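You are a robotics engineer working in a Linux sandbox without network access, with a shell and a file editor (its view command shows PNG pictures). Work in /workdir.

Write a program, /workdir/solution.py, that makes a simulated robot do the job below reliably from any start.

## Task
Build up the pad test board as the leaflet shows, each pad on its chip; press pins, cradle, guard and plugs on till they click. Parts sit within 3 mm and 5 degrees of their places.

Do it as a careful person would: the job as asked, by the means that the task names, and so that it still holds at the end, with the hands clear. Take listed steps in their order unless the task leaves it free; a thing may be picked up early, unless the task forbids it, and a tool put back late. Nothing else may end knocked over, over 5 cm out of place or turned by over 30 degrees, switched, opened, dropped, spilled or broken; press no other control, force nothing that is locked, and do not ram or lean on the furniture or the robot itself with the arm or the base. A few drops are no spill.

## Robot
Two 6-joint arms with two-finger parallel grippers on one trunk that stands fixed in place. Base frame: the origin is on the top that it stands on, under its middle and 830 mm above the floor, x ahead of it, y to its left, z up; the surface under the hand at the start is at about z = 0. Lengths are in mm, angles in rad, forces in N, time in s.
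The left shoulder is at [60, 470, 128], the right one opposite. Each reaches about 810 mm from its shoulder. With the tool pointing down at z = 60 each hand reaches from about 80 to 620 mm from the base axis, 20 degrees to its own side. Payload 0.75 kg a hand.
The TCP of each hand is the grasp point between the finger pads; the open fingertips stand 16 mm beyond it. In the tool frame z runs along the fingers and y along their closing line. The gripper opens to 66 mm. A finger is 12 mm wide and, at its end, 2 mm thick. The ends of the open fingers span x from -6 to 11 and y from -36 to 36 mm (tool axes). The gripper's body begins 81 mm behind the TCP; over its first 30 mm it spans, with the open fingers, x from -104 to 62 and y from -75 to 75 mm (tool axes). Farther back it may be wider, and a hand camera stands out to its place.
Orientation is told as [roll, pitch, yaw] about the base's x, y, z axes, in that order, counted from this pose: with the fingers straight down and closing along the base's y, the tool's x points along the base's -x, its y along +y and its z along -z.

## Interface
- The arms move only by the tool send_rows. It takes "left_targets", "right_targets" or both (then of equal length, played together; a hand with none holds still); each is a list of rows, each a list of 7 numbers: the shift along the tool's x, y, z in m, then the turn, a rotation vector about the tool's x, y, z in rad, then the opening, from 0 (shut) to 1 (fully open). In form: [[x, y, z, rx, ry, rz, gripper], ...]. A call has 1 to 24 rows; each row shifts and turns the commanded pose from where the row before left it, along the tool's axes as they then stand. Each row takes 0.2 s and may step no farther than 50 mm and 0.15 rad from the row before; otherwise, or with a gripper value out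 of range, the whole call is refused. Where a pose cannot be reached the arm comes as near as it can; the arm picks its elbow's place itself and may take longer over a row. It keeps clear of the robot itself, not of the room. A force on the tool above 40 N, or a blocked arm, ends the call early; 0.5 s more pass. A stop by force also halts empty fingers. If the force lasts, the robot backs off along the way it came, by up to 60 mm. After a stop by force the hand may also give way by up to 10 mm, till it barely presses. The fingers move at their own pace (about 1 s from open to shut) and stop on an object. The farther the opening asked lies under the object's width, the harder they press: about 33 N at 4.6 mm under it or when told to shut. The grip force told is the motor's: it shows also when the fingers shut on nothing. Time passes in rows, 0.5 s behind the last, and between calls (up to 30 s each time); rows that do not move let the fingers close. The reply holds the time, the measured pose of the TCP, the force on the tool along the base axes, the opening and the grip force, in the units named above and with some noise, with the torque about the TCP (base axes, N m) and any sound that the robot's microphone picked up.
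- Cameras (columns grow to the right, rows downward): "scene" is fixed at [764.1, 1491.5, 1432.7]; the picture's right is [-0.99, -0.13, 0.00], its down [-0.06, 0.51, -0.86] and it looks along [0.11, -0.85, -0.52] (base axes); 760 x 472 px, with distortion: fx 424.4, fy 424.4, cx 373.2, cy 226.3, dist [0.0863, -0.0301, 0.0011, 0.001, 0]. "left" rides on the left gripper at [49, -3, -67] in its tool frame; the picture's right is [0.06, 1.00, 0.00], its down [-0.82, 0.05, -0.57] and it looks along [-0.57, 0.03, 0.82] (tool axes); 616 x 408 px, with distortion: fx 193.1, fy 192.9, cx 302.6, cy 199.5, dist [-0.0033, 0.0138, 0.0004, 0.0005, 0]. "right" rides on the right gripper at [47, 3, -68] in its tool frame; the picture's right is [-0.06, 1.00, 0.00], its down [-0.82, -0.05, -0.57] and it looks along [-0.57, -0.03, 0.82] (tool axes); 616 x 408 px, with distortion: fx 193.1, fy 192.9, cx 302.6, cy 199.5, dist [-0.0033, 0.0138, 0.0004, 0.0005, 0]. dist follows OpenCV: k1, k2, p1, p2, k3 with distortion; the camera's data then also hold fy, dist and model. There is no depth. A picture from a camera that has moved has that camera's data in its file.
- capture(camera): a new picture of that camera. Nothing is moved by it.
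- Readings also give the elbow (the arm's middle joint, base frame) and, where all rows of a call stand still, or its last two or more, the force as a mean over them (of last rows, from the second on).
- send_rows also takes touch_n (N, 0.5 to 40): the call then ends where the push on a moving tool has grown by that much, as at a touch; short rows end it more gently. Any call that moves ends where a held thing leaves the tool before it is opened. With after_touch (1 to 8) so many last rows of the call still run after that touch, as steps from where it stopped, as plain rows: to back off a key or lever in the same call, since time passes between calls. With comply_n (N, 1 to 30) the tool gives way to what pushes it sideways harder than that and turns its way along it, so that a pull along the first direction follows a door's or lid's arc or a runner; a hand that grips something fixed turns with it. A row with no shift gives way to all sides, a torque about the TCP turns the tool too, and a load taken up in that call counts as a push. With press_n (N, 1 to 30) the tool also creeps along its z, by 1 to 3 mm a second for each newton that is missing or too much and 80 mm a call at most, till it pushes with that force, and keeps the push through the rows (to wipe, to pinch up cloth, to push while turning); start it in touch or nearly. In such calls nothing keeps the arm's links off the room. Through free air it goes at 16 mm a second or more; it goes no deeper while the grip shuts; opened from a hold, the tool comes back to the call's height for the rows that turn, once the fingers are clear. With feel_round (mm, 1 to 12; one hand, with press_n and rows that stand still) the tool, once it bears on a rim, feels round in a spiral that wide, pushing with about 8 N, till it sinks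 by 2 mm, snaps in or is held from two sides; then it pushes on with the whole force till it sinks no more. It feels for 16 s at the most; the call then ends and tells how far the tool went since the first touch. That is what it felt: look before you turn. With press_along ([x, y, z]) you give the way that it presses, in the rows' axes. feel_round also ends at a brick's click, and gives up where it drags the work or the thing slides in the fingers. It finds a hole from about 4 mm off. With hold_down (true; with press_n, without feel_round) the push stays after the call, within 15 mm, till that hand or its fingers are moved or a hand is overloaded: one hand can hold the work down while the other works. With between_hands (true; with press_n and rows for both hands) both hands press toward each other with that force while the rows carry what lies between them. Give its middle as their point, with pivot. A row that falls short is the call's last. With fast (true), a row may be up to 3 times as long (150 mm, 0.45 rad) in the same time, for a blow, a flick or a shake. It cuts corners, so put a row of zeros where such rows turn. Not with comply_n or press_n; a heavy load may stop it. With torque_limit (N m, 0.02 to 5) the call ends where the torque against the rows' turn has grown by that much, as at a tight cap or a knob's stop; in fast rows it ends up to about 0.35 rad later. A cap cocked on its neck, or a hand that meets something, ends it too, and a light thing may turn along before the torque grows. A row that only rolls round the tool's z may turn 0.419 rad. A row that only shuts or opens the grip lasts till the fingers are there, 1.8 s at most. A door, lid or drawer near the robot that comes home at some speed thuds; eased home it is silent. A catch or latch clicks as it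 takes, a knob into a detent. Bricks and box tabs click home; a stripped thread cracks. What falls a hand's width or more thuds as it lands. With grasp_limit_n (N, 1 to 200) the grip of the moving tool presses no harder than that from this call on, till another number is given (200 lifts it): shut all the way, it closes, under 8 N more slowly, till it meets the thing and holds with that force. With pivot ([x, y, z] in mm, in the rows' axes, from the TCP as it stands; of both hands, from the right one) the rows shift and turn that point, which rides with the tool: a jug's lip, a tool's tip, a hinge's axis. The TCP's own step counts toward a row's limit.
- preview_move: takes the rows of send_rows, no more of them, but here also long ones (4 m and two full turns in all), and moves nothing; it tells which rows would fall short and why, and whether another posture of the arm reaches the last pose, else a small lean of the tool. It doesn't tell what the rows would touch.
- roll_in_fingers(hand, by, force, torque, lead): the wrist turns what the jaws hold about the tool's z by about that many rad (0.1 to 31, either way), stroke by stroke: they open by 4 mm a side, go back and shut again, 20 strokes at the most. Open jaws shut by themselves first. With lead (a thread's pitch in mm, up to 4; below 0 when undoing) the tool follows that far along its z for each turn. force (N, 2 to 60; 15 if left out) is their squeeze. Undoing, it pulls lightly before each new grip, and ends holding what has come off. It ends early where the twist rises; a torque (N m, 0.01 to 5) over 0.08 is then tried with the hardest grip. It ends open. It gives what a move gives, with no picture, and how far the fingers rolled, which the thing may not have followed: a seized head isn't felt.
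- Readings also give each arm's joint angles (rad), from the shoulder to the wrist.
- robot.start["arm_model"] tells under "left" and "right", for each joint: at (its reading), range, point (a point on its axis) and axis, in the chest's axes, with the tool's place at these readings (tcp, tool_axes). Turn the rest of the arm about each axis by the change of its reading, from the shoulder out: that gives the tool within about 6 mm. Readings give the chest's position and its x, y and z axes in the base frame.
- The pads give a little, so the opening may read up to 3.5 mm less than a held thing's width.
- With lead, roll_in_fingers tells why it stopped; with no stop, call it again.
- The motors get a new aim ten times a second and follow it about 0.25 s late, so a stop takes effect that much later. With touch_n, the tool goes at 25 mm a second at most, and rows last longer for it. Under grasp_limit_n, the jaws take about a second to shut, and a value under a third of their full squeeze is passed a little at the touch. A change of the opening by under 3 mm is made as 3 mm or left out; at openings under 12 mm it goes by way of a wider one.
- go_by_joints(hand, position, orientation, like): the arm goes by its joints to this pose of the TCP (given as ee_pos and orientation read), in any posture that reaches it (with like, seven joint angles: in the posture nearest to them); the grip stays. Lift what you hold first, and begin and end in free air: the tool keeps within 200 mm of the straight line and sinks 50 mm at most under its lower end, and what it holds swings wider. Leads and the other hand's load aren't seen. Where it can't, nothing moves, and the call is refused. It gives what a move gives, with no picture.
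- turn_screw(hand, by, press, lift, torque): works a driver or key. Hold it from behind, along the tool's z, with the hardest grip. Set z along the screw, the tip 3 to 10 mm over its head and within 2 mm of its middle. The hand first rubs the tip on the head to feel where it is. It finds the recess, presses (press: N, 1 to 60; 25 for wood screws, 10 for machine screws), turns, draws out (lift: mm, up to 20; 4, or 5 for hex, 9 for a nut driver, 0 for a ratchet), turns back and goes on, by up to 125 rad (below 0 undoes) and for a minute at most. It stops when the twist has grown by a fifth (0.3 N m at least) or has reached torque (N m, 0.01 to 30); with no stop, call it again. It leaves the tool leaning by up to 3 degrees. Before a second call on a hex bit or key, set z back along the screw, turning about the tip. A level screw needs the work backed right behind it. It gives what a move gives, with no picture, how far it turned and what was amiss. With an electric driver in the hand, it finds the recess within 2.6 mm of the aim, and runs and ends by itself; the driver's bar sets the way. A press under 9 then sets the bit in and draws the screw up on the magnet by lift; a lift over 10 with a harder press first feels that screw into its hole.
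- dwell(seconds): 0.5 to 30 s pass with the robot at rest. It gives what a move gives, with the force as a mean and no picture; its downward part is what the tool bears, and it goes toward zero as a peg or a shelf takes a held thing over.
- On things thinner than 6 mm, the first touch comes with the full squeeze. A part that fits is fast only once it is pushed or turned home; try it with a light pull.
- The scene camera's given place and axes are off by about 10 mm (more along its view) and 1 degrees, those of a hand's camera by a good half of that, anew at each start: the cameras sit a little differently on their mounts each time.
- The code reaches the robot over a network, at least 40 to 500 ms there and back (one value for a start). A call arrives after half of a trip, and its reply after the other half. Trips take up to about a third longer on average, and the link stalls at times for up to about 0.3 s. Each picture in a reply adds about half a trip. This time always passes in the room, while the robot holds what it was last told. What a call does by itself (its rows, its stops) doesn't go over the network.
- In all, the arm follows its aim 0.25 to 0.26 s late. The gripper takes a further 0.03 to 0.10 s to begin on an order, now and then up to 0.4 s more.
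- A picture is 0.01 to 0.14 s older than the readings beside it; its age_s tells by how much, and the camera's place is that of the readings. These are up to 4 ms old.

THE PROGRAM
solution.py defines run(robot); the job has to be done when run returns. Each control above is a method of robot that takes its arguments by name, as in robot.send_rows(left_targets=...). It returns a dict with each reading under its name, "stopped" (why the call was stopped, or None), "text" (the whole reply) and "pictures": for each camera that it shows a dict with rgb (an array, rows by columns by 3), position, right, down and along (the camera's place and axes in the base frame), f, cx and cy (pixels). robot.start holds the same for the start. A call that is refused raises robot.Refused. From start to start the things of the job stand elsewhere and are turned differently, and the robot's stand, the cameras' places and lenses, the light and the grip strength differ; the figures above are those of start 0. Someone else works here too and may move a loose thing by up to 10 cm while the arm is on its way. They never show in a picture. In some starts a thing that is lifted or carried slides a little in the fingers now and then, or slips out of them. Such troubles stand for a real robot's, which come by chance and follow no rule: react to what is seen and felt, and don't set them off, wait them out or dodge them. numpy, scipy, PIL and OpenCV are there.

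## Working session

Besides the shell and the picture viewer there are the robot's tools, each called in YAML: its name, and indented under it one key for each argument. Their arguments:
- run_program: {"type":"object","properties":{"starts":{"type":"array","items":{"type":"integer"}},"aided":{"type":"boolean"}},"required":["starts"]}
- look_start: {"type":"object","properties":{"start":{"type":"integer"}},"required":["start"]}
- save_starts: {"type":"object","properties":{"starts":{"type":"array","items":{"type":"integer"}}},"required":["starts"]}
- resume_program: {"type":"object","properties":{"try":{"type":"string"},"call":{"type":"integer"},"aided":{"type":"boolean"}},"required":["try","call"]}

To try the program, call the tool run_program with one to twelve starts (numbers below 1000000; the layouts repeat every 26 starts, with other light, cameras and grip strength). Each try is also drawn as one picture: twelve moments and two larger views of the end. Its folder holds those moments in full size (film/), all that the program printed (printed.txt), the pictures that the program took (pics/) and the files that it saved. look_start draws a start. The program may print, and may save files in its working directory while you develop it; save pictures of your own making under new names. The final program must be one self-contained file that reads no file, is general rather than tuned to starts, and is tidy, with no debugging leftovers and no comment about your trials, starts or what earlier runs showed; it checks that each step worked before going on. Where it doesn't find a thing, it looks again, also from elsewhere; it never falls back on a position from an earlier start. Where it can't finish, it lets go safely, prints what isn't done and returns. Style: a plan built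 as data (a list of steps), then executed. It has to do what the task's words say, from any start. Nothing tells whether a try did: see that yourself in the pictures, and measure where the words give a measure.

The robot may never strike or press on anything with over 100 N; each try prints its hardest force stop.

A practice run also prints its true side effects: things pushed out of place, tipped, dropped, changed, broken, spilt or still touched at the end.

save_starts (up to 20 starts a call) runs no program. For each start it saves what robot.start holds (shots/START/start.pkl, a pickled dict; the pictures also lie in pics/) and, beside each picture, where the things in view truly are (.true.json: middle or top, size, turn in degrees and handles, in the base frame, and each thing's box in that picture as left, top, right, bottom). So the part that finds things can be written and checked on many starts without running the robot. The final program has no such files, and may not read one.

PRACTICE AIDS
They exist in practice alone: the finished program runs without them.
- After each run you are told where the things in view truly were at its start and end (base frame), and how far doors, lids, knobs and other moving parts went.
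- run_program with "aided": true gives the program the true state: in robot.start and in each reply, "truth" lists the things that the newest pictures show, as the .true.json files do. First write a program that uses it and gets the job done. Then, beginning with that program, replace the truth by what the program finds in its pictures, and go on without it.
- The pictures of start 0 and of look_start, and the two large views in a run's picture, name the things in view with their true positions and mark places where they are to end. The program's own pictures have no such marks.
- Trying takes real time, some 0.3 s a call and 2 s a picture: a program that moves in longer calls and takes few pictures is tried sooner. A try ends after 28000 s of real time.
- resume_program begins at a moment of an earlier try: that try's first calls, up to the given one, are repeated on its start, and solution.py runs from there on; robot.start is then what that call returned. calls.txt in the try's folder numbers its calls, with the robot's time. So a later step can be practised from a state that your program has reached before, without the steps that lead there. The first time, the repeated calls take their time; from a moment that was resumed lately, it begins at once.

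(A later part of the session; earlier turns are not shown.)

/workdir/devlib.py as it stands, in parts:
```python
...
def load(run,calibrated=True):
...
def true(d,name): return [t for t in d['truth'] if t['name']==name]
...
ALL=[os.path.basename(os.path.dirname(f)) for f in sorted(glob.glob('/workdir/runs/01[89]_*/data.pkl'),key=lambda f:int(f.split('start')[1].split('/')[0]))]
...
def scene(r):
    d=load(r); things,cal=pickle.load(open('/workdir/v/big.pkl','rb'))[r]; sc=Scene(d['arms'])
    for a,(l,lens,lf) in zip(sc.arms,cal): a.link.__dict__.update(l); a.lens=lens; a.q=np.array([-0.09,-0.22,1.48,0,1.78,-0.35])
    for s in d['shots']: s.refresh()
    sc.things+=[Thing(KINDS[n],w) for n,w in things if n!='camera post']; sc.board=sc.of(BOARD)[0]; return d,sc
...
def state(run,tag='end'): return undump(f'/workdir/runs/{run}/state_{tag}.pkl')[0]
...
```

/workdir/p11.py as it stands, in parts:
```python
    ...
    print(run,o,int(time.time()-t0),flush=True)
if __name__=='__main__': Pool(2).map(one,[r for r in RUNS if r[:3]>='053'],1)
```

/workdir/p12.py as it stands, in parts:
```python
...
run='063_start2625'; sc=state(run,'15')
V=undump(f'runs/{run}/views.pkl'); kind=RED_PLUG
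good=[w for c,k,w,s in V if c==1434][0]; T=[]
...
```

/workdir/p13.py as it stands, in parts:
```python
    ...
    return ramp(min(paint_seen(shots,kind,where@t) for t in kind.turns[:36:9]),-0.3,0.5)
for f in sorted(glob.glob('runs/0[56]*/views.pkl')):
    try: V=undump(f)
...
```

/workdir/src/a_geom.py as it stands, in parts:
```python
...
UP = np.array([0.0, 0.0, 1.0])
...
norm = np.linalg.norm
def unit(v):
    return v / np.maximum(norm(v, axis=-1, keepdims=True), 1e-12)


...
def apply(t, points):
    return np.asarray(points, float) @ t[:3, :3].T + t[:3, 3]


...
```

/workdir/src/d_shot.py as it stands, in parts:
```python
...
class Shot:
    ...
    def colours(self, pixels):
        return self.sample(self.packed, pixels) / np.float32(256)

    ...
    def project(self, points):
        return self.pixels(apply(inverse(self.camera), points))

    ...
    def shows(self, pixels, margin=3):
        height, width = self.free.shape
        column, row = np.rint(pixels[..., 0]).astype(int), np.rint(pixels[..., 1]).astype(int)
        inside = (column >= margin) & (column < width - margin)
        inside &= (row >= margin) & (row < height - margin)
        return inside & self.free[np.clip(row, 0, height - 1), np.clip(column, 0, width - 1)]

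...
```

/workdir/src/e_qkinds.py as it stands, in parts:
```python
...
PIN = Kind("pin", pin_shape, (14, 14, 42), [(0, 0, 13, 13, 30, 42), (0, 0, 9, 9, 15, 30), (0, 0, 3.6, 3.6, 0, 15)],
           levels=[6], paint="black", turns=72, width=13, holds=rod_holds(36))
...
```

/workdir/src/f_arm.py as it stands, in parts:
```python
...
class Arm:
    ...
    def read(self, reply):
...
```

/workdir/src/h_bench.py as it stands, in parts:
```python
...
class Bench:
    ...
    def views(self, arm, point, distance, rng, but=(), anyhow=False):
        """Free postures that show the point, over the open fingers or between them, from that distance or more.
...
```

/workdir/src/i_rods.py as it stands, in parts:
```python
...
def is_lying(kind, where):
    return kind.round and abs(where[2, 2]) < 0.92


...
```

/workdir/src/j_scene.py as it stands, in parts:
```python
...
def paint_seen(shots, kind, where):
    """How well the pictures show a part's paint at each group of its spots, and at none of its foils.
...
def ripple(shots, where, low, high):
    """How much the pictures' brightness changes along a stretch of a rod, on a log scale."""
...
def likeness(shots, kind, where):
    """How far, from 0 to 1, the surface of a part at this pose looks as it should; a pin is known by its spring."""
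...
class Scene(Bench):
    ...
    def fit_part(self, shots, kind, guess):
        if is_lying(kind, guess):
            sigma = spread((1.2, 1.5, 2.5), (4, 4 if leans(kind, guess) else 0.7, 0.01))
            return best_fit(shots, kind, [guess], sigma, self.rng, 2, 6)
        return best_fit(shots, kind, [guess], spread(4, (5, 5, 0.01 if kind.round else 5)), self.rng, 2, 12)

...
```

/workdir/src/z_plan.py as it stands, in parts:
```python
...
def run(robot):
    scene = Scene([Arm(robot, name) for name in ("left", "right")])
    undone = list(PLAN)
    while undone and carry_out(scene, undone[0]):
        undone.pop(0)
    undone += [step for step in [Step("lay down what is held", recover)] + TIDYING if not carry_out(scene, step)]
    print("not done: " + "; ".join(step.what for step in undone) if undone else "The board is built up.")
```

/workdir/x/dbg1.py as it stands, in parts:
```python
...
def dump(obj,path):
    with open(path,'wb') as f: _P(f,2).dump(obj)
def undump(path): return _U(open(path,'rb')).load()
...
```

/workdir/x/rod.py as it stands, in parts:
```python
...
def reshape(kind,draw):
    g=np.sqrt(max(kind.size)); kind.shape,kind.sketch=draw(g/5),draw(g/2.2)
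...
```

```bash
cd /workdir && cat vv.py | head -30; python vv.py 068_start2759 899 1166 1510 1537; grep -n "def recognise" -A48 src/j_scene.py; cat src/i_rods.py
```

```text
from devlib import *
# usage: vv.py run call [call...]  -> v/vv.png   (raw and fitted crops)
V=undump(glob.glob(f'runs/{sys.argv[1]}/views.pkl')[0]); T=[]
for call,kind,where,shots in V:
    if str(call) in sys.argv[2:]:
        for s in shots[-int(os.environ.get('N',1)):]:
            c=s.project(apply(where,kind.middle)); d=norm(s.camera[:3,3]-apply(where,kind.middle)); h=int(np.clip(max(kind.size)*float(os.environ.get('Z',.8))*193/d+10,30,200))
            box=(int(np.clip(c[0]-h,0,616-2*h)),int(np.clip(c[1]-h,0,408-2*h))); box=(*box,box[0]+2*h,box[1]+2*h)
            s.blockers=[]; s.rgb=(255*(s.rgb/255)**float(os.environ.get('G',1))).astype(np.uint8)
            T.append(np.vstack([cv2.resize(zoom(s.rgb,box,4,0),(330,330)),cv2.resize(draw(s,[(kind.shape,where)],330/(2*h) ,box),(330,330))]))
cv2.imwrite('v/vv.png',np.hstack(T)[...,::-1])
228:    def recognise(self, shots, kind, around, reach, but=()):
229-        """The merits and poses, best first, of the parts of a kind that close pictures show around a place."""
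230-        others = [thing for thing in self.things if thing not in but]
231-        half = reach + max(kind.size) / 2 + 8
232-        plan = PlanView(self.screen(shots, *but), around[:2] - half, around[:2] + half, 1 + max(kind.size) / 120, self)
233-        found = plan.suggest(kind, others, 3 - kind.round, 9, 15, kind.rests[kind.round:])
234-        if kind.round:
235-            lying = [each for each in lying_rods(self, shots, kind, around, reach + 14)
236-                     if not self.taken(kind, each[1], but)]
237-            found += distinct([each for each in lying if each[0] > 0.55 * lying[0][0]], [np.zeros(3), kind.head], 5, 7)
238-        guesses = [where for _, where in found]
239-        guesses += [where for where in self.likely_places(kind) if norm(where[:2, 3] - around[:2]) < half]
240-        guesses += [thing.pose for thing in but]
241-        fits = [self.fit_part(shots, kind, guess) for guess in guesses]
242-        return distinct([(self.merit(shots, kind, fit), fit.pose) for fit in fits], [kind.head], 0.8 * kind.width, 4)


# ---------------------------------------------------------------- lying rods

def is_lying(kind, where):
    return kind.round and abs(where[2, 2]) < 0.92


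def leans(kind, where):
    return is_lying(kind, where) and abs(where[2, 2] - kind.rests[0][2, 2]) > 0.06


def radii(kind, heights):
    """A rod's radius at each of these heights."""
    low, high = kind.solids[:, 0], kind.solids[:, 1]
    heights = np.array(heights)[:, None]
    return ((heights >= low[:, 2]) * (heights <= high[:, 2]) * high[:, 0]).max(1)


def settled(bench, kind, ways):
    """The tips and axes of rods that have sunk onto the ground, be it level or stepped.

    Each way holds x and y of the rod's centre of weight, its heading, and by how much the ground may lie higher
    and farther along the rod than it is thought to."""
    heights, balance = np.r_[0:kind.size[2]:3, kind.size[2]], 0.63 * kind.size[2]
    places, level = ways[:, :3] * (1, 1, 0), np.c_[np.cos(ways[:, 2]), np.sin(ways[:, 2]), 0 * ways[:, 2]]
    floor = bench.level(places[:, None] + level[:, None] * (heights - balance + ways[:, 4:])[..., None])
    floor, slopes = floor + radii(kind, heights), np.arange(-0.6, 0.45, 0.04)
    rises = np.array([(floor - (heights - balance) * slope).max(1) for slope in slopes])
    slope = slopes[rises.argmin(0), None]
    axes = level * np.sqrt(1 - slope ** 2) + slope * UP
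    return places + np.outer(rises.min(0) + ways[:, 3], UP) - balance * axes, axes


class RodView:
    """A picture, made ready for trying very many poses of a rod that lies around a place."""

    def __init__(self, shot, kind, around):
        self.shot, self.kind, self.scale = shot, kind, shot.focal[0] / norm(shot.camera[:3, 3] - around)
        edges = edge_field(shot.smooth, 0.03) * shot.free[..., None]
        self.edges = cv2.GaussianBlur(np.float32(edges), (0, 0), 0.4 + 0.4 * self.scale)
        self.paint = colour_match(kind.paint, shot.smooth)

    def marks(self, tips, axes):
        """How well each rod's flanks, its paint and, of a pin, the coils of its spring show."""
        def sample(image, heights, aside):
            return shot.sample(image, tip + np.c_[heights] * run + self.scale * np.c_[aside] * normal).mean(1)

        def lengthwise(heights, aside):
            return (sample(self.edges, heights, aside) * doubled[:, 0]).sum(1)

        kind, shot = self.kind, self.shot
        tip, top = (shot.project(tips + height * axes)[:, None] for height in (0, kind.size[2]))
        run = (top - tip) / kind.size[2]
        normal = unit(run[..., ::-1] * (-1, 1))
        doubled = np.stack([normal[..., 0] ** 2 - normal[..., 1] ** 2, 2 * normal.prod(2)], -1)
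        edges = [np.maximum(lengthwise(np.array(heights), side * radii(kind, heights)), 0) + 0.1
                 for heights in kind.flanks for side in (-1, 1)]
        if kind is PIN:
            edges += 2 * [np.maximum(-lengthwise(np.arange(19, 30, 2), 0), 0) + 0.15]
        spots, foils = ([sample(self.paint, group[:, 2], group[:, 1]) for group in groups]
                        for groups in (kind.spots, kind.foils))
        return np.prod(edges, 0) ** 0.25 * (0.3 + ramp(np.min(spots, 0) - np.sort(foils, 0)[-2:].mean(0), -0.3, 0.6))


def lying_rods(bench, shots, kind, around, reach):
    """The scores and poses of the rods that would best explain the pictures within reach of a place."""
    views, rng = [RodView(shot, kind, around) for shot in shots], bench.rng
    bounds = np.array((reach, reach, np.pi, 1.5, 5))
    ways = rng.uniform(-bounds, bounds, (int(min(24000, 3000 + 10 * reach ** 2)), 5)) + (*around[:2], 0, 0.3, 0)
    for share in (1, 0.4, 0):
        tips, axes = settled(bench, kind, ways)
        scores = sum(view.marks(tips, axes) for view in views)
        order = np.argsort(-scores)[:2000]
        cells = np.floor(np.c_[ways[order, :3], axes[order, 2]] / (5, 5, 0.4, 0.12))
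        best = order[np.sort(np.unique(cells, axis=0, return_index=True)[1])[:100]]
        ways = np.tile(ways[best], (40, 1))
        ways[len(best):] += rng.normal(size=ways[len(best):].shape) * share * (1.5, 1.5, 0.1, 1, 2)
        ways[:, 3:] = np.clip(ways[:, 3:], (-3, -6), (3, 6))
    return [(scores[k], along(tips[k], axes[k])) for k in best[:50]]
```

```bash
cd /workdir && awk '/== \[2\]/,/== \[3\]/' runs/068_start2759/printed.txt | cut -c1-150 | grep -i -A12 " pin \["; echo; awk '/== \[17\]/,/== \[18\]/' runs/068_start2739/printed.txt | cut -c1-150 | head -60; echo;  awk '/== \[10\]/,/== \[11\]/' runs/068_start2732/printed.txt | cut -c1-150 | head -30
```

```text
  #294 pin [0.52 0.5 0.49 0.36 0.34 0.32 0.3 0.27]
  #300  closer [322 -130 14] 0.65
  #306  closer [155 -271 14] 0.63
  #315  closer [138 10 7.08] 0.64
  #322  closer [631 336 25] 0.11
  #331  closer [289 -220 11] 0.31
  #338  closer [66 -152 20] 0.32
  #344  closer [282 -208 6.64] 0.30
  #344 white plug [0.81 0 0 0]
  #344 ok 397s cpu 86s 331MB
== [3] lay the blue pad on its chip call 344 t=716

== [17] press the orange plug in call 1386 t=2389
  #1483 orange plug [0.4 0.36 0.34 0.22 0.19]
  #1493  closer [506 341 6.85] 0.29
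  #1502  closer [802 -257 5.1] 0.10
  #1508  closer [790 -264 9.01] 0.07
  #1514  closer [788 -260 6.06] 0.16
  #1521  closer [339 -148 7.8] 0.14
press the orange plug in: no orange plug is to be seen
  #1621 orange plug [0.42 0.32 0.19 0.19 0.16]
  #1630  closer [574 -381 8.8] 0.09
  #1639  closer [506 341 7.13] 0.56
  #1645  closer [522 313 12] 0.31
  #1651  closer [596 386 12] 0.14
  #1660  closer [755 -162 5.96] 0.22
  #1662 move orange plug Move left 5.01 False
  #1669 approach orange plug [0.4 0.11 0.08 0]
  #1675 approach orange plug [0.34 0.14 0.14 0.12]
  #1675   refit 0.50 [-0.01 -0.01 0.05]
  #1676 then Move 5.01 False
  #1685 at 0.44 [-0.03 0.42 -0.44] 2.02 19.60 [-11 3 -2.9]
  #1686 shut 11.60
  #1697 move orange plug Move left 1.66 True
  #1706 approach orange plug [0.57 0.16 0.08]
  #1706 then Move 3.01 True
  #1717 at 0.65 [0.93 0.39 -0.04] 41.10 24.60 [-0.2 6.8 6.9]
  #1718 shut 11.60
  #1724 held 0.83 0.82 108 [2.03 0.05 0.17 0 -2.87 0] [2.24 0.06 0.14 0.01 -3.26 0]
  #1724   taken  [0.68 -0.02 0.86 0 -2.87 0]
  #1727 held 0.82 0.82 216 [2.54 0.06 0.09 0.01 -3.68 0] [2.33 0.06 0.12 0.02 -3.31 0]
  #1727   taken  [0.84 -0.03 0.96 0.01 -3.68 0]
  #1727 board 0.70 597 [-0.21 -0.77 0.54 -0.32 -0.09 -0.38]
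  #1737 over [-0.17 -0.21 -0.3]
  #1749 over [-0.25 0.1 0.73]
  #1756 in [0 0] 0.61 [0.98 0.17 0.61]
  #1762 TEXT left heard: snap
  #1762 pushed -0.72 1 [0.8 3.3 20] [0.91 0.56 -0.72]
  #1772 board 0.62 1207 [0.77 1.2 -0.95 0.28 -0.16 0.05]
  #1772 mounted 0.64 0.38 262 [-0.81 0.22 -0.85 0.77 2.61 -0]
  #1772 ok 416s cpu 74s 326MB
== [18] make sure that nothing has come loose call 1772 t=3155

== [10] press the fourth pin in call 627 t=1053
  #724 pin [0.35 0.25 0.24 0.24 0.23]
  #732  closer [295 102 24] 0.23
  #739  closer [382 352 11] 0.31
  #746  closer [-6.13 61 26] 0.05
  #753  closer [362 184 17] 0.30
  #759  closer [363 294 31] 0.09
press the fourth pin in: no pin is to be seen
  #855 pin [0.59 0.31 0.31 0.27 0.27]
  #864  closer [309 119 8.63] 0.55
  #870  closer [360 352 23] 0.25
  #876  closer [365 235 31] 0.29
  #878 move pin Move left 3.62 False
  #886 approach pin [0.52 0.33 0.13 0.04]
  #886 then Move 3.69 False
  #899 at 1.66 [-0.15 -1.1 -1.67] 1.02 25 [0.2 -0.8 -1.9]
  #900 shut 12.30
  #913 move pin Move left 1.08 True
  #923 approach pin [0.58 0.27 0.14]
  #923 then Move 0.99 True
  #930 at 0.25 [-0.55 -0.06 -0.49] 21.87 25 [-0.9 2.3 4]
  #931 shut 12.30
  #937 held 0.77 0.79 95 [0.51 0.23 -0.6 0.14 2.46 -0] [0.28 0.23 -0.69 0.14 3.92 -0]
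  #937   taken  [0.06 0.17 -0.43 0.14 2.46 -0]
  #940 held 0.71 0.70 218 [0.8 0.2 -0.32 0.08 -0.78 -0] [0.83 0.2 -0.32 0.08 -0.8 -0]
  #940   taken  [0.18 0.15 -0.09 0.08 -0.78 -0]
  #940 board 0.68 1142 [0.28 1.63 1.09 -1.05 -0.08 0.33]
  #944 over [-0.71 0.28 -0.22]
  #958 over [-1 1.16 -1.04]
  #968 TEXT left heard: snap
```

```bash
cd /workdir && N=2 python vv.py 068_start2759 899 1537 && cp v/vv.png v/vv1.png; grep -n "def merit" -A32 src/j_scene.py; grep -n "def fit_part" -A22 src/j_scene.py; grep -n "def approach" -A50 src/o_mount.py
```

```text
216:    def merit(self, shots, kind, fit):
217-        """How sure it is, from 0 to 1, that a loose part lies where the fit puts it."""
218-        points = apply(fit.pose, kind.skin)
219-        afloat = abs((points[:, 2] - self.level(points)).min()) - 4 * kind.rise
220-        afloat *= not any(thing.gap(points) < 3 for thing in self.mounted)
221-        framed = max(shot.shows(shot.project(points)).mean() for shot in shots)
222-        head = apply(fit.pose, kind.head)
223-        trust = 0.8 ** sum(norm((head - miss)[:2]) < 8 for miss in self.misses) * 0.9 ** leans(kind, fit.pose)
224-        trust *= 0.75 * (kind in self.handled) if self.on_board(kind, fit.pose) else 1
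225-        return (trust * fit.score * min(1, fit.count / 30) * ramp(afloat, 30, 5) * ramp(framed, 0.4, 0.85)
226-                * likeness(shots, kind, fit.pose))
227-
228-    def recognise(self, shots, kind, around, reach, but=()):
229-        """The merits and poses, best first, of the parts of a kind that close pictures show around a place."""
230-        others = [thing for thing in self.things if thing not in but]
231-        half = reach + max(kind.size) / 2 + 8
232-        plan = PlanView(self.screen(shots, *but), around[:2] - half, around[:2] + half, 1 + max(kind.size) / 120, self)
233-        found = plan.suggest(kind, others, 3 - kind.round, 9, 15, kind.rests[kind.round:])
234-        if kind.round:
235-            lying = [each for each in lying_rods(self, shots, kind, around, reach + 14)
236-                     if not self.taken(kind, each[1], but)]
237-            found += distinct([each for each in lying if each[0] > 0.55 * lying[0][0]], [np.zeros(3), kind.head], 5, 7)
238-        guesses = [where for _, where in found]
239-        guesses += [where for where in self.likely_places(kind) if norm(where[:2, 3] - around[:2]) < half]
240-        guesses += [thing.pose for thing in but]
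241-        fits = [self.fit_part(shots, kind, guess) for guess in guesses]
242-        return distinct([(self.merit(shots, kind, fit), fit.pose) for fit in fits], [kind.head], 0.8 * kind.width, 4)
210:    def fit_part(self, shots, kind, guess):
211-        if is_lying(kind, guess):
212-            sigma = spread((1.2, 1.5, 2.5), (4, 4 if leans(kind, guess) else 0.7, 0.01))
213-            return best_fit(shots, kind, [guess], sigma, self.rng, 2, 6)
214-        return best_fit(shots, kind, [guess], spread(4, (5, 5, 0.01 if kind.round else 5)), self.rng, 2, 12)
215-
216-    def merit(self, shots, kind, fit):
217-        """How sure it is, from 0 to 1, that a loose part lies where the fit puts it."""
218-        points = apply(fit.pose, kind.skin)
219-        afloat = abs((points[:, 2] - self.level(points)).min()) - 4 * kind.rise
220-        afloat *= not any(thing.gap(points) < 3 for thing in self.mounted)
221-        framed = max(shot.shows(shot.project(points)).mean() for shot in shots)
222-        head = apply(fit.pose, kind.head)
223-        trust = 0.8 ** sum(norm((head - miss)[:2]) < 8 for miss in self.misses) * 0.9 ** leans(kind, fit.pose)
224-        trust *= 0.75 * (kind in self.handled) if self.on_board(kind, fit.pose) else 1
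225-        return (trust * fit.score * min(1, fit.count / 30) * ramp(afloat, 30, 5) * ramp(framed, 0.4, 0.85)
226-                * likeness(shots, kind, fit.pose))
227-
228-    def recognise(self, shots, kind, around, reach, but=()):
229-        """The merits and poses, best first, of the parts of a kind that close pictures show around a place."""
230-        others = [thing for thing in self.things if thing not in but]
231-        half = reach + max(kind.size) / 2 + 8
232-        plan = PlanView(self.screen(shots, *but), around[:2] - half, around[:2] + half, 1 + max(kind.size) / 120, self)
22:def approach(scene, thing, move):
23-    """Bring the open hand to just before a grasp, and look whether the part is there."""
24-    arm, kind = move.arm, thing.kind
25-    make_way(scene, arm)
26-    grasp = arm.link.forward(move.pick)
27-    back = 35 + max(kind.size) / 4
28-    for up, behind in ((10, back), (30, back), (50, back), (50, 20), (60, 0), (35, 0)):
29-        q, reach = arm.link.solve(shift(z=up) @ grasp @ shift(z=-behind))
30-        if within_reach(q, reach) and scene.room(arm, q, OPEN).min() > 4:
31-            break
32-    open_hand(arm)
33-    go(scene, arm, q)
34-    shots = look_aside(scene, arm)
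35-    arm.follow([q])
36-    shots.append(arm.look())
37-    scene.unsure |= not scene.see_trays(shots)
38-    merit, where = spot_again(scene, shots, thing)
39-    if merit < LIKELY + 0.08 * kind.round and (steep := look_closely(scene, arm, kind, thing.centre)):
40-        merit, where = max((merit, where), spot_again(scene, steep, thing), key=lambda pair: pair[0])
41-        fit = scene.fit_part(shots, kind, where)
42-        note("  refit", fit.score, apply(fit.pose, kind.head) - apply(where, kind.head))  #D
43-        where = fit.pose if fit.score > 0.5 else where
44-        go(scene, arm, q)
45-    if merit < 0.75 * LIKELY * scene.rigour:
46-        lose(scene, thing, "isn't where it was")
47-    thing.pose = where
48-    check_truth(thing)  #D
49-
50-
51-def prepare(scene, things, seat):
52-    """Go up to whichever of the things is easiest to bring to the seat; gives it and what to do with it."""
53-    def difficulty(thing):
54-        return min(square_picks(scene, arm, thing, thing.pose).costs.min() for arm in scene.arms)
55-
56-    for arm in scene.arms:
57-        park(scene, arm)
58-    options = []
59-    for thing in sorted(things, key=difficulty):
60-        limit = min((move.cost for _, move in options), default=np.inf)
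61-        options.append((thing, choose_move(scene, thing, seat, limit=limit)))
62-    thing, move = min(options, key=lambda pair: pair[1].cost)
63-    for _ in range(3):
64-        note("move", thing.kind.name, type(move).__name__, move.arm.name, move.cost, move.goal is seat)  #D
65-        if np.isinf(move.cost):
66-            scene.snags = []
67-            lose(scene, thing, "can't be grasped")
68-        approach(scene, thing, move)
69-        planned, move = move, choose_move(scene, thing, seat, move)
70-        if move.cost < planned.cost + 2 * DETOUR and np.abs(move.pick - planned.pick).max() < 0.55:
71-            note("then", type(move).__name__, move.cost, move.goal is seat)  #D
72-            return thing, move
```

View /workdir/v/vv1.png

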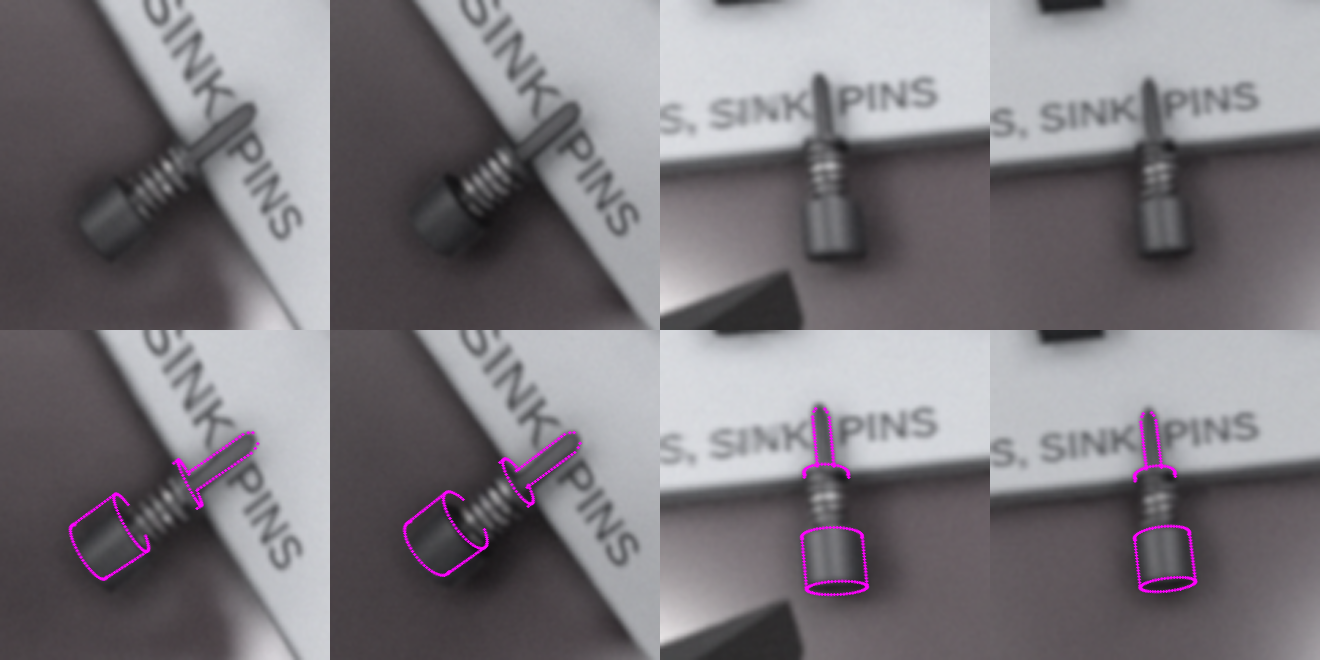

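```bash
cd /workdir; cat p8.py | head -40; echo ----; cat t35.py | head -30; echo ----; grep -n "def likeness" -A28 src/*.py | cut -d- -f3- ; grep -n "^PIN" -A8 src/e_qkinds.py; grep -n "def keep" -A8 x/dbg*.py; ls runs/068_start2759; ls -la runs/068_start2759/views.pkl
```

```text
# dataset of rod candidates (comb shots of full runs + close views of the 018/019 data)
from devlib import *
from multiprocessing import Pool
import re
cv2.setNumThreads(1)
def stock_shots(run,sc):
    txt=open(f'runs/{run}/printed.txt').read(); a=int(re.search(r'== \[2\].* call (\d+)',txt)[1]); m=re.search(r'== \[3\].* call (\d+)',txt); b=int(m[1]) if m else 9999
    caps=[int(l.split()[0]) for l in open(f'runs/{run}/calls.txt') if l.split()[-1]=='capture']
    P=[f for f in run_pics(run) if int(os.path.basename(f).split('_')[0])>0]; assert len(P)==len(caps),(len(P),len(caps))
    return [pic_shot(sc,f) for c,f in zip(caps,P) if a<c<=b]
def layout(n): return [r for r in ALL if int(r.split('start')[1])%26==n%26][0]
ZS=np.arange(-8,50,.6); XS=np.arange(-16,16.1,.8)
def strip(s,w):
    ax=w[:3,2]; c=apply(w,(0,0,20)); side=unit(np.cross(ax,s.camera[:3,3]-c)); X=apply(w,np.outer(ZS,UP))[:,None]+XS[None,:,None]*side
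    px=s.project(X); return s.sample(s.smooth,px).astype(np.uint8),s.shows(px),norm(s.camera[:3,3]-c),abs(unit(s.camera[:3,3]-c)@ax)
def cands(sc,S,kind,point,reach,T,off,src):
    out=[]; R=reach+max(kind.size)/2+8
    plan=PlanView(sc.screen(S),point[:2]-R,point[:2]+R,1+max(kind.size)/120,sc)
    G=[g for _,g in plan.suggest(kind,sc.things,10,9,15)]+[w for w in sc.rack_places(kind) if norm(w[:2,3]-point[:2])<R]
    for g in G:
        f=sc.fit_part(S,kind,g); c=apply(f.pose,kind.middle); t=min(T,key=lambda t:norm(c-off(c)-t['centre']))
        out.append(dict(src=src,kind=kind.name,merit=sc.merit(S,kind,f),paint=paint_seen(S,kind,f.pose),score=f.score,count=f.count,pose=f.pose,err=c-off(c)-t['centre'],t=t,strips=[strip(s,f.pose) for s in S]))
    return out
def comb_run(run):
    n=int(run.split('start')[1]); sc=state(run,'3' if os.path.exists(f'runs/{run}/state_3.pkl') else 'end'); truth=load(layout(n))['truth']
    S=stock_shots(run,sc); sc.calibrate(S,(3,)); out=[]
    big=[t for t in sc.things if t.kind.holds and not t.kind.round]; TC=np.array([t['centre'] for t in truth])
    E=np.array([t.centre-TC[norm(TC-t.centre,axis=1).argmin()] for t in big]); Cs=np.array([t.centre for t in big])
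    def off(c): w=1/(norm(Cs-c,axis=1)+40)**3*(norm(E,axis=1)<12); return w@E/w.sum()
    sc.things=[t for t in sc.things if not t.kind.round]
    plans=[PlanView(S,g.centre[:2]-270,g.centre[:2]+270,2,sc) for g in sc.of(SINK_TRAY,FAN_TRAY,BOARD)]
    for kind,name in((PIN,'push pin'),(WHITE_PLUG,'sensor plug')):
        hints=distinct([e for p in plans for e in p.suggest(kind,sc.things,16,20)],[kind.middle],20,16 if kind is PIN else 8)+[(0,w) for w in sc.rack_places(kind)]
        T=[t for t in truth if t['name']==name]
        print(run,kind.name,'hint rank of truth',[(next((i for i,(_,w) in enumerate(hints) if norm(apply(w,kind.middle)-t['centre'])<22),None),t['tilt'] if 'tilt' in t else 0) for t in T],flush=True)
        for _,w in hints:
            p=apply(w,kind.middle); out+=cands(sc,best_shots(S,p),kind,p,6,T,off,(run,'comb'))
    return out
def close_run(r):
    d,sc=scene(r); out=[]; A=d['shots']
----
from t34 import *
from scipy.optimize import minimize
P=[c for c in D if c['kind']=='pin']
ref={}
for c in P:
    k=(int(c['src'][0].split('start')[1])%26,tuple(c['t']['centre'])); c['key']=k
    if c['near']<7 and abs(c['dtilt'])<20 and (k not in ref or c['merit']>ref[k]['merit']): ref[k]=c
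for c in P:
    r=ref.get(c['key']); c['y']=None
    if c['t'].get('tilt',0)<20: c['y']=0 if c['near']>15 else None; continue
    if r is None: continue
    ang=np.degrees(np.arccos(np.clip(unit(r['pose'][:2,2])@unit(c['pose'][:2,2]),-1,1)))
    if ang<14 and c['near']<12 and c['score']>.45: c['y']=1
    elif ang>35 or c['near']>16: c['y']=0
L=[c for c in P if c['y'] is not None and c['score']>.3 and abs(c['pose'][2,2])<.9]
def zone(z0,z1,x0,x1): return ((ZS>=z0)&(ZS<=z1))[:,None]&((abs(XS)>=x0)&(abs(XS)<=x1))[None]
def feats(c):
    F=[];W=[]
    for im,m,d,cosv in c['strips']:
        w=m[zone(0,42,0,6)].mean()**4*(1-cosv**2)/d**2
        g=np.log(im.mean(2)+8); sat=(im.max(2)-im.min(2).astype(float))/(im.max(2)+8.)
        sp,hd,tp=zone(18.5,28.5,0,2.5),zone(32.5,39.5,0,4.2),zone(3,13,0,.9)
        dz=np.abs(np.gradient(g,axis=0))
        F.append(dict(bright=g[sp].mean()-g[hd].mean(),brtip=g[sp].mean()-g[tp].mean(),sstd=np.log(g[sp].std()+.02),hstd=np.log(g[hd].std()+.02),tstd=np.log(g[tp].std()+.02),
          sdz=np.log(dz[sp].mean()+.005),hdz=np.log(dz[hd].mean()+.005),dark=g[hd].mean(),tdark=g[tp].mean(),sat=sat[hd].mean(),
          rim=g[sp].mean()-g[zone(18.5,28.5,3.1,4.1)].mean(),collar=g[sp].mean()-g[zone(15,17,0,4)].mean(),
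          smax=np.percentile(g[sp],85)-np.percentile(g[hd],85),tmax=np.percentile(g[sp],85)-np.percentile(g[tp],85)))
        W.append(w+1e-12)
    W=np.array(W)/sum(W); return {k:sum(w*f[k] for w,f in zip(W,F)) for k in F[0]}|dict(score=c['score'],paint=float(np.clip(c['paint'],-1,1)))
Fe=[feats(c) for c in L]; y=np.array([c['y'] for c in L]); print(len(y),y.sum())
----
src/j_scene.py:48:def likeness(shots, kind, where):
    """How far, from 0 to 1, the surface of a part at this pose looks as it should; a pin is known by its spring."""
    if kind in PLUGS:
        turns = kind.turns[:36:9] if where[2, 2] < -0.9 and kind.paint != "white" else kind.turns[:1]
        return ramp(min(paint_seen(shots, kind, each) for each in where @ turns), -0.3, 0.5)
    if kind is not PIN:
        return ramp(paint_seen(shots, kind, where), -0.2, 0.33)
    if where[2, 2] > 0.9:
        return 0.85
    coil = ripple(shots, where, 18.5, 28.5) - 0.5 * ripple(shots, where, 32.5, 39.5)
    return ramp(coil + 0.7 * np.clip(paint_seen(shots, kind, where), -1, 1), -2.5, -0.3)


class Scene(Bench):
    """The bench, and what the pictures tell about the things on it."""

    def __init__(self, arms):
        super().__init__(arms, [Thing(POST, np.eye(4))] + [Thing(FOOT, shift(*arm.told.stand[:2, 3])) for arm in arms])
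        self.rng = np.random.default_rng(0)
        self.board, self.assembly, self.mounted = None, copy.copy(BOARD), []
        self.leaflet_home, self.last_seen, self.overview = None, None, []
        self.handled, self.misses, self.examined, self.rigour, self.unsure = {}, [], [], 1.0, False

    def loose(self, kind):
        return [thing for thing in self.of(kind) if thing not in self.mounted]

    def taken(self, kind, where, but=()):
        """Whether a known part is in the way of one at this pose; large parts may sit over mounted ones."""
        return any(thing.gap(apply(where, kind.head)[None]) < 1
112:PINK_PAD = pad_kind("pink pad", 4, (-55, 15, 0.12))
113-YELLOW_PAD = pad_kind("yellow pad", 8, (36, 66, 0.25))
114-SINK = Kind("heat sink", sink_shape, (164, 56, 30), [(0, 0, 164, 56, 0, 6), (0, 0, 90, 50, 0, 30)],
115-            levels=[6, 28], turns=2, width=50, holds=box_holds(30, [9, 16]))
116:PIN = Kind("pin", pin_shape, (14, 14, 42), [(0, 0, 13, 13, 30, 42), (0, 0, 9, 9, 15, 30), (0, 0, 3.6, 3.6, 0, 15)],
117-           levels=[6], paint="black", turns=72, width=13, holds=rod_holds(36))
118:PIN.rests = [shift(z=5.6) @ turn("y", 83 * DEG) @ shift(z=-26), shift(z=42) @ turn("y", np.pi)]
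119:PIN.spots, PIN.foils = on_axis((5, 8, 11, 16), (33, 36, 39)), on_axis(range(19, 28))
120:PIN.flanks = [(3, 8, 12, 16), (31, 34, 38, 41)]
121-CRADLE = Kind("cradle", cradle_shape, (97, 57, 23),
122-              levels=[21], paint=(185, 230, 0.25), turns=2, width=57, holds=box_holds(23, [4, 11]))
123-CRADLE.spots = [lattice((-45, 45, 3), (-25, 25, 2), (23, 23, 1))]
124-FAN = Kind("fan", fan_shape, (40, 40, 20), levels=[21], paint="black", turns=4, width=40, holds=box_holds(20, [10]))
125-FAN.spots, FAN.foils = ([lattice((-far, far, 2), (-far, far, 2), (20, 20, 1))] for far in (16, 3))
126-GUARD = Kind("guard", guard_shape, (92, 48, 15),
127-             levels=[14], turns=2, width=48, holds=box_holds(15, [3.5, 8.5]))
128-RED_PLUG = plug_kind("red plug", (-18, 10, 0.35))
x/dbg0.py:19:def keep(shots,kind,where,prior=None):
x/dbg0.py-20-    DBG.views.append((DBG.calls,kind,where,[Kept(s,prior) for s in shots])); del DBG.views[:-150]
x/dbg0.py-21-def trace(arm,*a):
x/dbg0.py-22-    with open('trace.txt','a') as f: print(f'#{DBG.calls}',*map(_f,a),file=f)
calls.txt
film
film.png
pics
printed.txt
solution.py
state_0.pkl
state_1.pkl
state_10.pkl
state_11.pkl
state_12.pkl
state_13.pkl
state_14.pkl
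state_15.pkl
state_16.pkl
state_17.pkl
state_18.pkl
state_19.pkl
state_2.pkl
state_20.pkl
state_3.pkl
state_4.pkl
state_5.pkl
state_6.pkl
state_7.pkl
state_8.pkl
state_9.pkl
state_end.pkl
trace.txt
views.pkl
-rw-r--r-- 1 agent agent 91116648 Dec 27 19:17 runs/068_start2759/views.pkl
```

```bash
cd /workdir && cat > p15.py <<'EOF'
from devlib import *
import re,json
from multiprocessing import Pool
cv2.setNumThreads(1)
def truths(n):
    out=[]
    for f in glob.glob('shots/*/pics/*.true.json'):
        if int(f.split('/')[1])%26==n%26:
            d=json.load(open(f)); d=d['things'] if isinstance(d,dict) and 'things' in d else d
            out+=[t.get('centre') or t.get('middle') for t in d if isinstance(t,dict) and t.get('name')=='push pin']
    for r in ALL:
        if int(r.split('start')[1])%26==n%26: out+=[list(t['centre']) for t in load(r)['truth'] if t['name']=='push pin']
    return np.array(out).reshape(-1,3)
def work(run):
    n=int(run.split('start')[1]); T=truths(n); txt=open(f'runs/{run}/printed.txt').read()
    closer={int(m[1]) for m in re.finditer(r'#(\d+)\s+closer',txt)}
    sc=state(run,'3'); out=[]
    for call,kind,where,shots in undump(f'runs/{run}/views.pkl'):
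        if kind.name!='pin' or call not in closer or not is_lying(kind,where): continue
        try:
            f=sc.fit_part(shots,PIN,where)
            c=apply(where,PIN.middle); near=norm((T-c)[:,:2],axis=1).min() if len(T) else -1
            r1,r2,p=ripple(shots,where,18.5,28.5),ripple(shots,where,32.5,39.5),paint_seen(shots,PIN,where)
            s=shots[0]; px=s.project(c); h=30; im=cv2.getRectSubPix(np.ascontiguousarray(s.rgb),(90,90),tuple(map(float,px)))
            out.append((run,call,near,f.score,r1,r2,p,likeness(shots,PIN,where),im))
        except Exception as e: print(run,call,repr(e))
    return out
if __name__=='__main__':
    runs=[f.split('/')[1] for f in sorted(glob.glob('runs/0[56]*/views.pkl')) if os.path.exists(f.replace('views','state_3')) and int(f.split('/')[1][:3])>=53]
    with Pool(2) as P: R=sum(P.map(work,runs,1),[])
    pickle.dump(R,open('v/p15.pkl','wb')); print(len(runs),len(R))
EOF
grep -n "def ripple" -A14 src/j_scene.py; python - <<'EOF'
import json,glob
print(str(json.load(open(glob.glob('/workdir/shots/2759/pics/*scene.true.json')[0])))[:400])
EOF
time timeout 280 python p15.py 2>&1 | tail
```

```text
39:def ripple(shots, where, low, high):
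40-    """How much the pictures' brightness changes along a stretch of a rod, on a log scale."""
41-    heights = np.arange(low, high, 0.6)
42-    points = apply(where, lattice((-1.5, 1.5, 2), (-1.5, 1.5, 2), (heights[0], heights[-1], len(heights))))
43-    changes = [np.abs(np.gradient(np.log(shot.colours(pixels).mean(1) + 8).reshape(4, -1), axis=1)).mean()
44-               for shot in shots for pixels in [shot.project(points)] if shot.shows(pixels).all()]
45-    return np.log(np.mean(changes or 0.02) + 0.005)
46-
47-
48-def likeness(shots, kind, where):
49-    """How far, from 0 to 1, the surface of a part at this pose looks as it should; a pin is known by its spring."""
50-    if kind in PLUGS:
51-        turns = kind.turns[:36:9] if where[2, 2] < -0.9 and kind.paint != "white" else kind.turns[:1]
52-        return ramp(min(paint_seen(shots, kind, each) for each in where @ turns), -0.3, 0.5)
53-    if kind is not PIN:
{'time_s': 0.0, 'things': [{'name': 'pad test board', 'centre': [358.0, 33.0, 22.0], 'size': [200.0, 116.0, 44.0], 'yaw': 45.0, 'tilt': 0, 'foot_top_z': [0.0, 44.0], 'box': [448, 298, 512, 339]}, {'name': 'gap pad', 'centre': [237.0, -198.0, 19.0], 'size': [24.0, 24.0, 6.0], 'yaw': 49.0, 'tilt': 0, 'foot_top_z': [16.0, 22.0], 'box': [415, 287, 424, 292]}, {'name': 'gap pad', 'centre': [279.0, -149
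42 201
real	0m43.375s
user	1m19.176s
sys	0m3.308s
```

```bash
cd /workdir && cat > t40.py <<'EOF'
import pickle,numpy as np,cv2
R=pickle.load(open('v/p15.pkl','rb'))
R=[r for r in R if r[3]*r[7]>0.15]
R.sort(key=lambda r:r[3]*r[7]); R=R[:112]
T=[]
for run,call,near,score,r1,r2,p,lk,im in R:
    t=cv2.resize(im[15:75,15:75],(112,112)); t=np.vstack([t,np.zeros((30,112,3),np.uint8)])
    col=(0,255,0) if near<12 else (255,120,120)
    cv2.putText(t,f'{score:.2f} L{lk:.2f}',(2,124),0,.4,col); cv2.putText(t,f'{r1:.1f} {r2:.1f} {p:.1f}',(2,138),0,.38,col); T.append(t)
T+=[0*T[0]]*(-len(T)%14)
cv2.imwrite('v/t40.png',np.vstack([np.hstack(T[k:k+14]) for k in range(0,len(T),14)])[...,::-1])
EOF
python t40.py
```

```text
(no output)
```

View /workdir/v/t40.png

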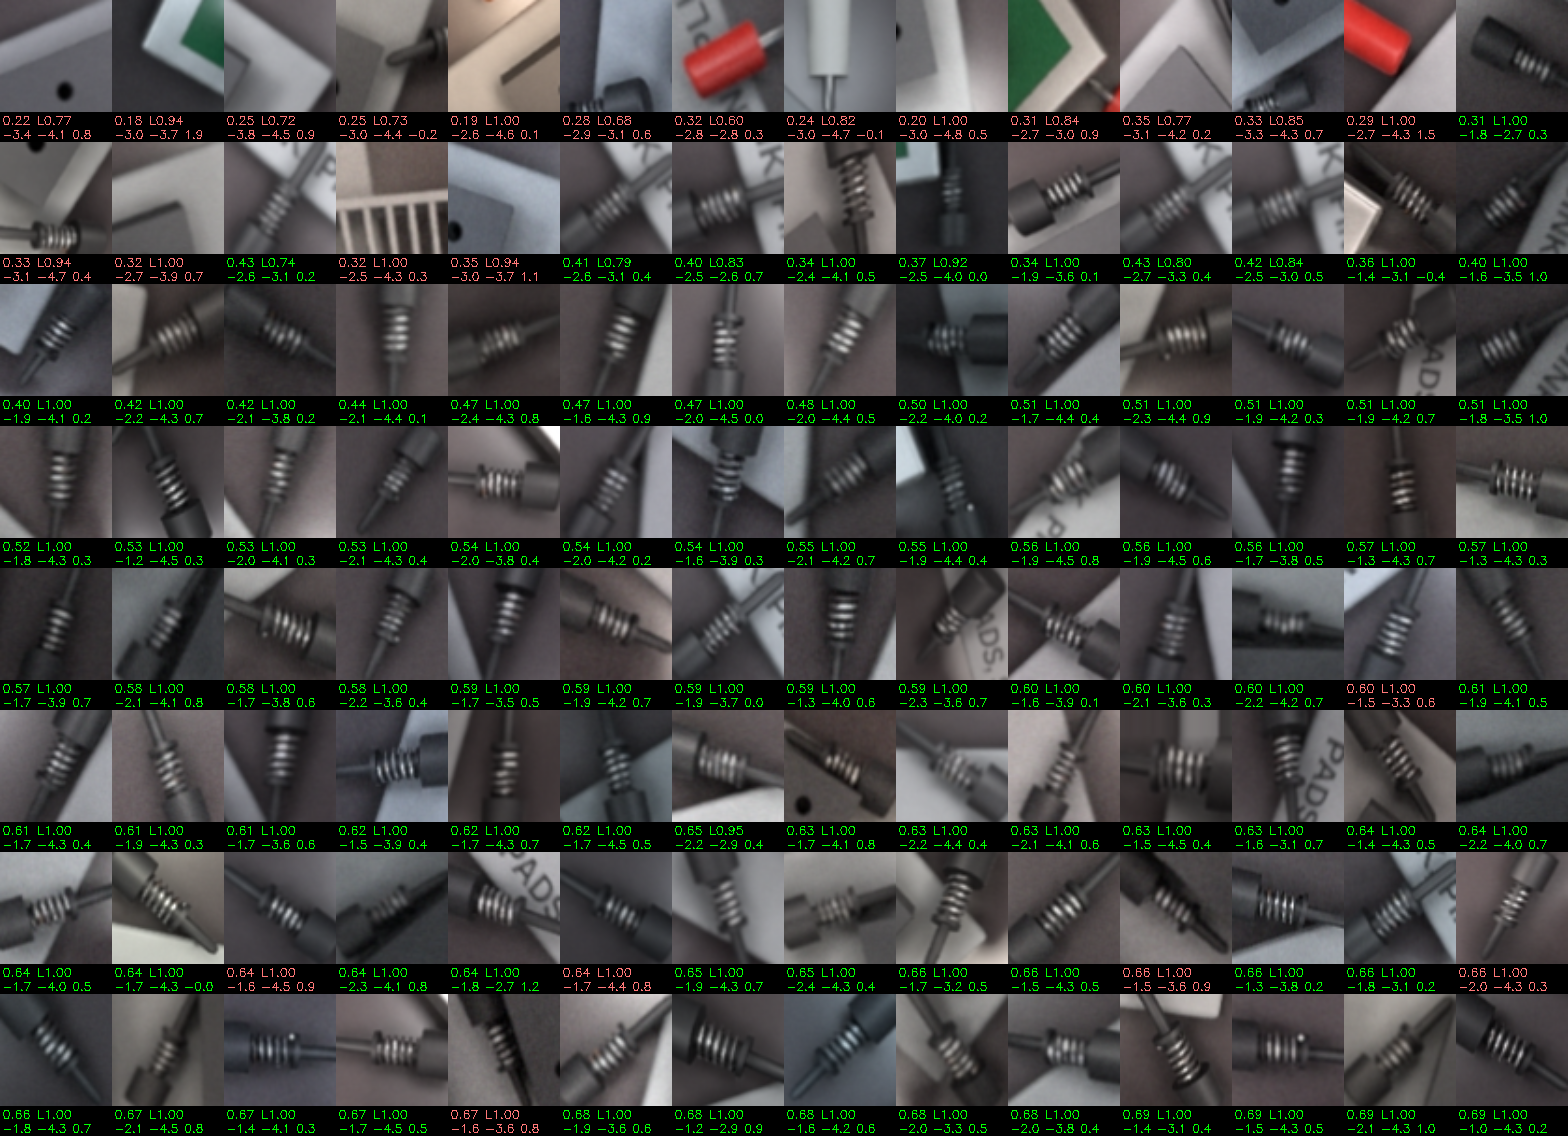

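```bash
cd /workdir && cat > p16.py <<'EOF'
from devlib import *
import re,json
from multiprocessing import Pool
from p15 import truths
cv2.setNumThreads(1)
P=np.arange(1.8,3.6,0.1)
def spectrum(shots,where):
    heights=np.arange(16,31,0.4); window=np.hanning(len(heights)); out=[]
    for s in shots:
        side=unit(np.cross(where[:3,2],s.camera[:3,3]-where[:3,3])); toward=np.cross(side,where[:3,2])
        pts=apply(where,np.outer(heights,UP))+np.outer((-2,-1,0,1,2),side)[:,None]
        px=s.project(pts)
        if not s.shows(px).all(): continue
        g=np.log(s.colours(px.reshape(-1,2)).mean(1)+8).reshape(5,-1); g=g-(g@window/window.sum())[:,None]
        out.append(np.abs((g*window)@np.exp(2j*np.pi*heights[:,None]/P)).mean(0)/window.sum()*2)
    return np.array(out).reshape(-1,len(P))
def work(run):
    n=int(run.split('start')[1]); T=truths(n); txt=open(f'runs/{run}/printed.txt').read()
    closer={int(m[1]) for m in re.finditer(r'#(\d+)\s+closer',txt)}
    out=[]
    for call,kind,where,shots in undump(f'runs/{run}/views.pkl'):
        if kind.name!='pin' or call not in closer or not is_lying(kind,where): continue
        out.append((run,call,spectrum(shots,where)))
    return out
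if __name__=='__main__':
    R=pickle.load(open('v/p15.pkl','rb')); runs=sorted({r[0] for r in R})
    with Pool(2) as Q: S=sum(Q.map(work,runs,1),[])
    S={(a,b):c for a,b,c in S}; pickle.dump(S,open('v/p16.pkl','wb'))
    np.set_printoptions(precision=2,suppress=True,linewidth=200); print(P)
    print(np.mean([S[r[0],r[1]].mean(0) for r in R if r[3]*r[7]>.5 and len(S[r[0],r[1]])],0))
    for r in sorted(R,key=lambda r:r[3]*r[7]):
        s=S[r[0],r[1]]
        if 0.1<r[3]*r[7]<.5 and len(s): print(r[0],r[1],'T' if r[2]<12 else '-','%.2f'%(r[3]*r[7]),s.mean(0)[::2])
EOF
grep -n "def colours" -A6 src/d_shot.py; time timeout 280 python p16.py 2>&1 | tail -60
```

```text
32:    def colours(self, pixels):
33-        return self.sample(self.packed, pixels) / np.float32(256)
34-
35-    def refresh(self):
36-        """Place the camera and mask the fingers, by what is now known about the arm."""
37-        self.tool = self.arm.link.forward(self.q)
38-        self.camera = self.tool @ self.arm.lens
[1.8 1.9 2.  2.1 2.2 2.3 2.4 2.5 2.6 2.7 2.8 2.9 3.  3.1 3.2 3.3 3.4 3.5]
[0.01 0.02 0.06 0.12 0.17 0.21 0.24 0.25 0.24 0.22 0.2  0.17 0.15 0.13 0.11 0.1  0.09 0.09]
068_start2759 322 - 0.11 [0.   0.   0.   0.   0.01 0.01 0.01 0.01 0.01]
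068_start2759 1430 - 0.11 [0.01 0.01 0.02 0.02 0.03 0.03 0.04 0.04 0.05]
059_start2621 396 - 0.12 [0.01 0.01 0.02 0.02 0.02 0.03 0.04 0.05 0.05]
055_start2610 1387 - 0.12 [0.   0.   0.01 0.01 0.01 0.02 0.02 0.03 0.03]
066_start2752 457 - 0.13 [0.   0.   0.01 0.01 0.01 0.02 0.02 0.02 0.03]
061_start2635 365 - 0.14 [0.   0.   0.   0.01 0.01 0.01 0.02 0.02 0.03]
066_start2738 325 - 0.15 [0.   0.   0.   0.01 0.01 0.01 0.01 0.02 0.03]
055_start2610 1405 - 0.17 [0.   0.01 0.01 0.01 0.01 0.02 0.02 0.02 0.03]
068_start2732 268 - 0.17 [0.   0.01 0.01 0.01 0.01 0.02 0.02 0.02 0.03]
068_start2759 1528 - 0.18 [0. 0. 0. 0. 0. 0. 0. 0. 0.]
055_start2608 335 - 0.18 [0.   0.01 0.01 0.01 0.02 0.03 0.03 0.04 0.04]
068_start2739 375 - 0.19 [0.02 0.02 0.02 0.03 0.03 0.04 0.05 0.06 0.07]
059_start2605 325 - 0.19 [0.01 0.01 0.01 0.01 0.02 0.02 0.02 0.03 0.03]
066_start2639 393 - 0.19 [0.   0.   0.01 0.01 0.01 0.01 0.02 0.02 0.03]
068_start2759 1448 - 0.19 [0.01 0.01 0.01 0.02 0.02 0.03 0.03 0.04 0.04]
063_start2619 334 - 0.20 [0.   0.   0.   0.01 0.01 0.01 0.01 0.02 0.02]
059_start2621 411 - 0.26 [0.01 0.01 0.02 0.03 0.03 0.04 0.04 0.05 0.06]
066_start2751 321 - 0.27 [0.01 0.01 0.01 0.02 0.02 0.03 0.03 0.03 0.04]
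066_start2639 378 - 0.28 [0.   0.   0.   0.01 0.01 0.01 0.01 0.01 0.02]
066_start2751 345 - 0.29 [0.   0.   0.01 0.01 0.01 0.01 0.01 0.02 0.02]
053_start2607 283 T 0.31 [0.01 0.01 0.04 0.1  0.16 0.2  0.21 0.2  0.18]
066_start2730 349 - 0.31 [0.   0.01 0.01 0.02 0.02 0.03 0.04 0.04 0.05]
066_start2752 427 - 0.32 [0.   0.01 0.01 0.01 0.02 0.02 0.03 0.03 0.04]
068_start2759 1166 T 0.32 [0.   0.02 0.06 0.09 0.09 0.08 0.07 0.06 0.06]
055_start2610 354 - 0.32 [0.01 0.02 0.02 0.02 0.02 0.02 0.02 0.03 0.04]
066_start2639 1065 - 0.32 [0.01 0.01 0.01 0.01 0.01 0.02 0.02 0.02 0.03]
068_start2759 899 T 0.32 [0.   0.01 0.05 0.09 0.1  0.1  0.08 0.06 0.05]
068_start2759 344 T 0.33 [0.   0.02 0.06 0.1  0.11 0.1  0.08 0.06 0.05]
063_start2614 279 T 0.34 [0.01 0.03 0.06 0.08 0.09 0.1  0.09 0.08 0.07]
068_start2732 732 T 0.34 [0.   0.01 0.02 0.04 0.06 0.07 0.08 0.07 0.07]
063_start2617 336 T 0.34 [0.01 0.02 0.07 0.13 0.18 0.2  0.2  0.18 0.16]
068_start2759 331 T 0.35 [0.   0.02 0.06 0.09 0.09 0.08 0.07 0.07 0.06]
068_start2759 1510 T 0.35 [0.   0.01 0.05 0.09 0.1  0.09 0.07 0.05 0.04]
061_start2602 278 T 0.36 [0.08 0.19 0.28 0.3  0.26 0.2  0.16 0.15 0.14]
053_start2607 240 T 0.40 [0.02 0.07 0.15 0.2  0.2  0.15 0.09 0.06 0.07]
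066_start2639 366 T 0.40 [0.01 0.01 0.07 0.14 0.19 0.2  0.18 0.15 0.12]
055_start2608 317 T 0.42 [0.01 0.03 0.08 0.12 0.13 0.11 0.08 0.06 0.04]
053_start2607 252 T 0.42 [0.01 0.03 0.1  0.16 0.18 0.17 0.14 0.11 0.08]
063_start2619 328 T 0.44 [0.01 0.06 0.12 0.15 0.13 0.09 0.07 0.06 0.06]
063_start2615 398 T 0.47 [0.01 0.03 0.08 0.11 0.11 0.09 0.07 0.06 0.06]
063_start2619 321 T 0.47 [0.01 0.06 0.15 0.22 0.23 0.19 0.14 0.11 0.11]
063_start2623 306 T 0.47 [0.01 0.03 0.1  0.15 0.17 0.16 0.13 0.09 0.06]
063_start2619 296 T 0.48 [0.01 0.04 0.11 0.16 0.17 0.15 0.12 0.09 0.07]
real	0m34.284s
user	1m3.953s
sys	0m2.092s
```

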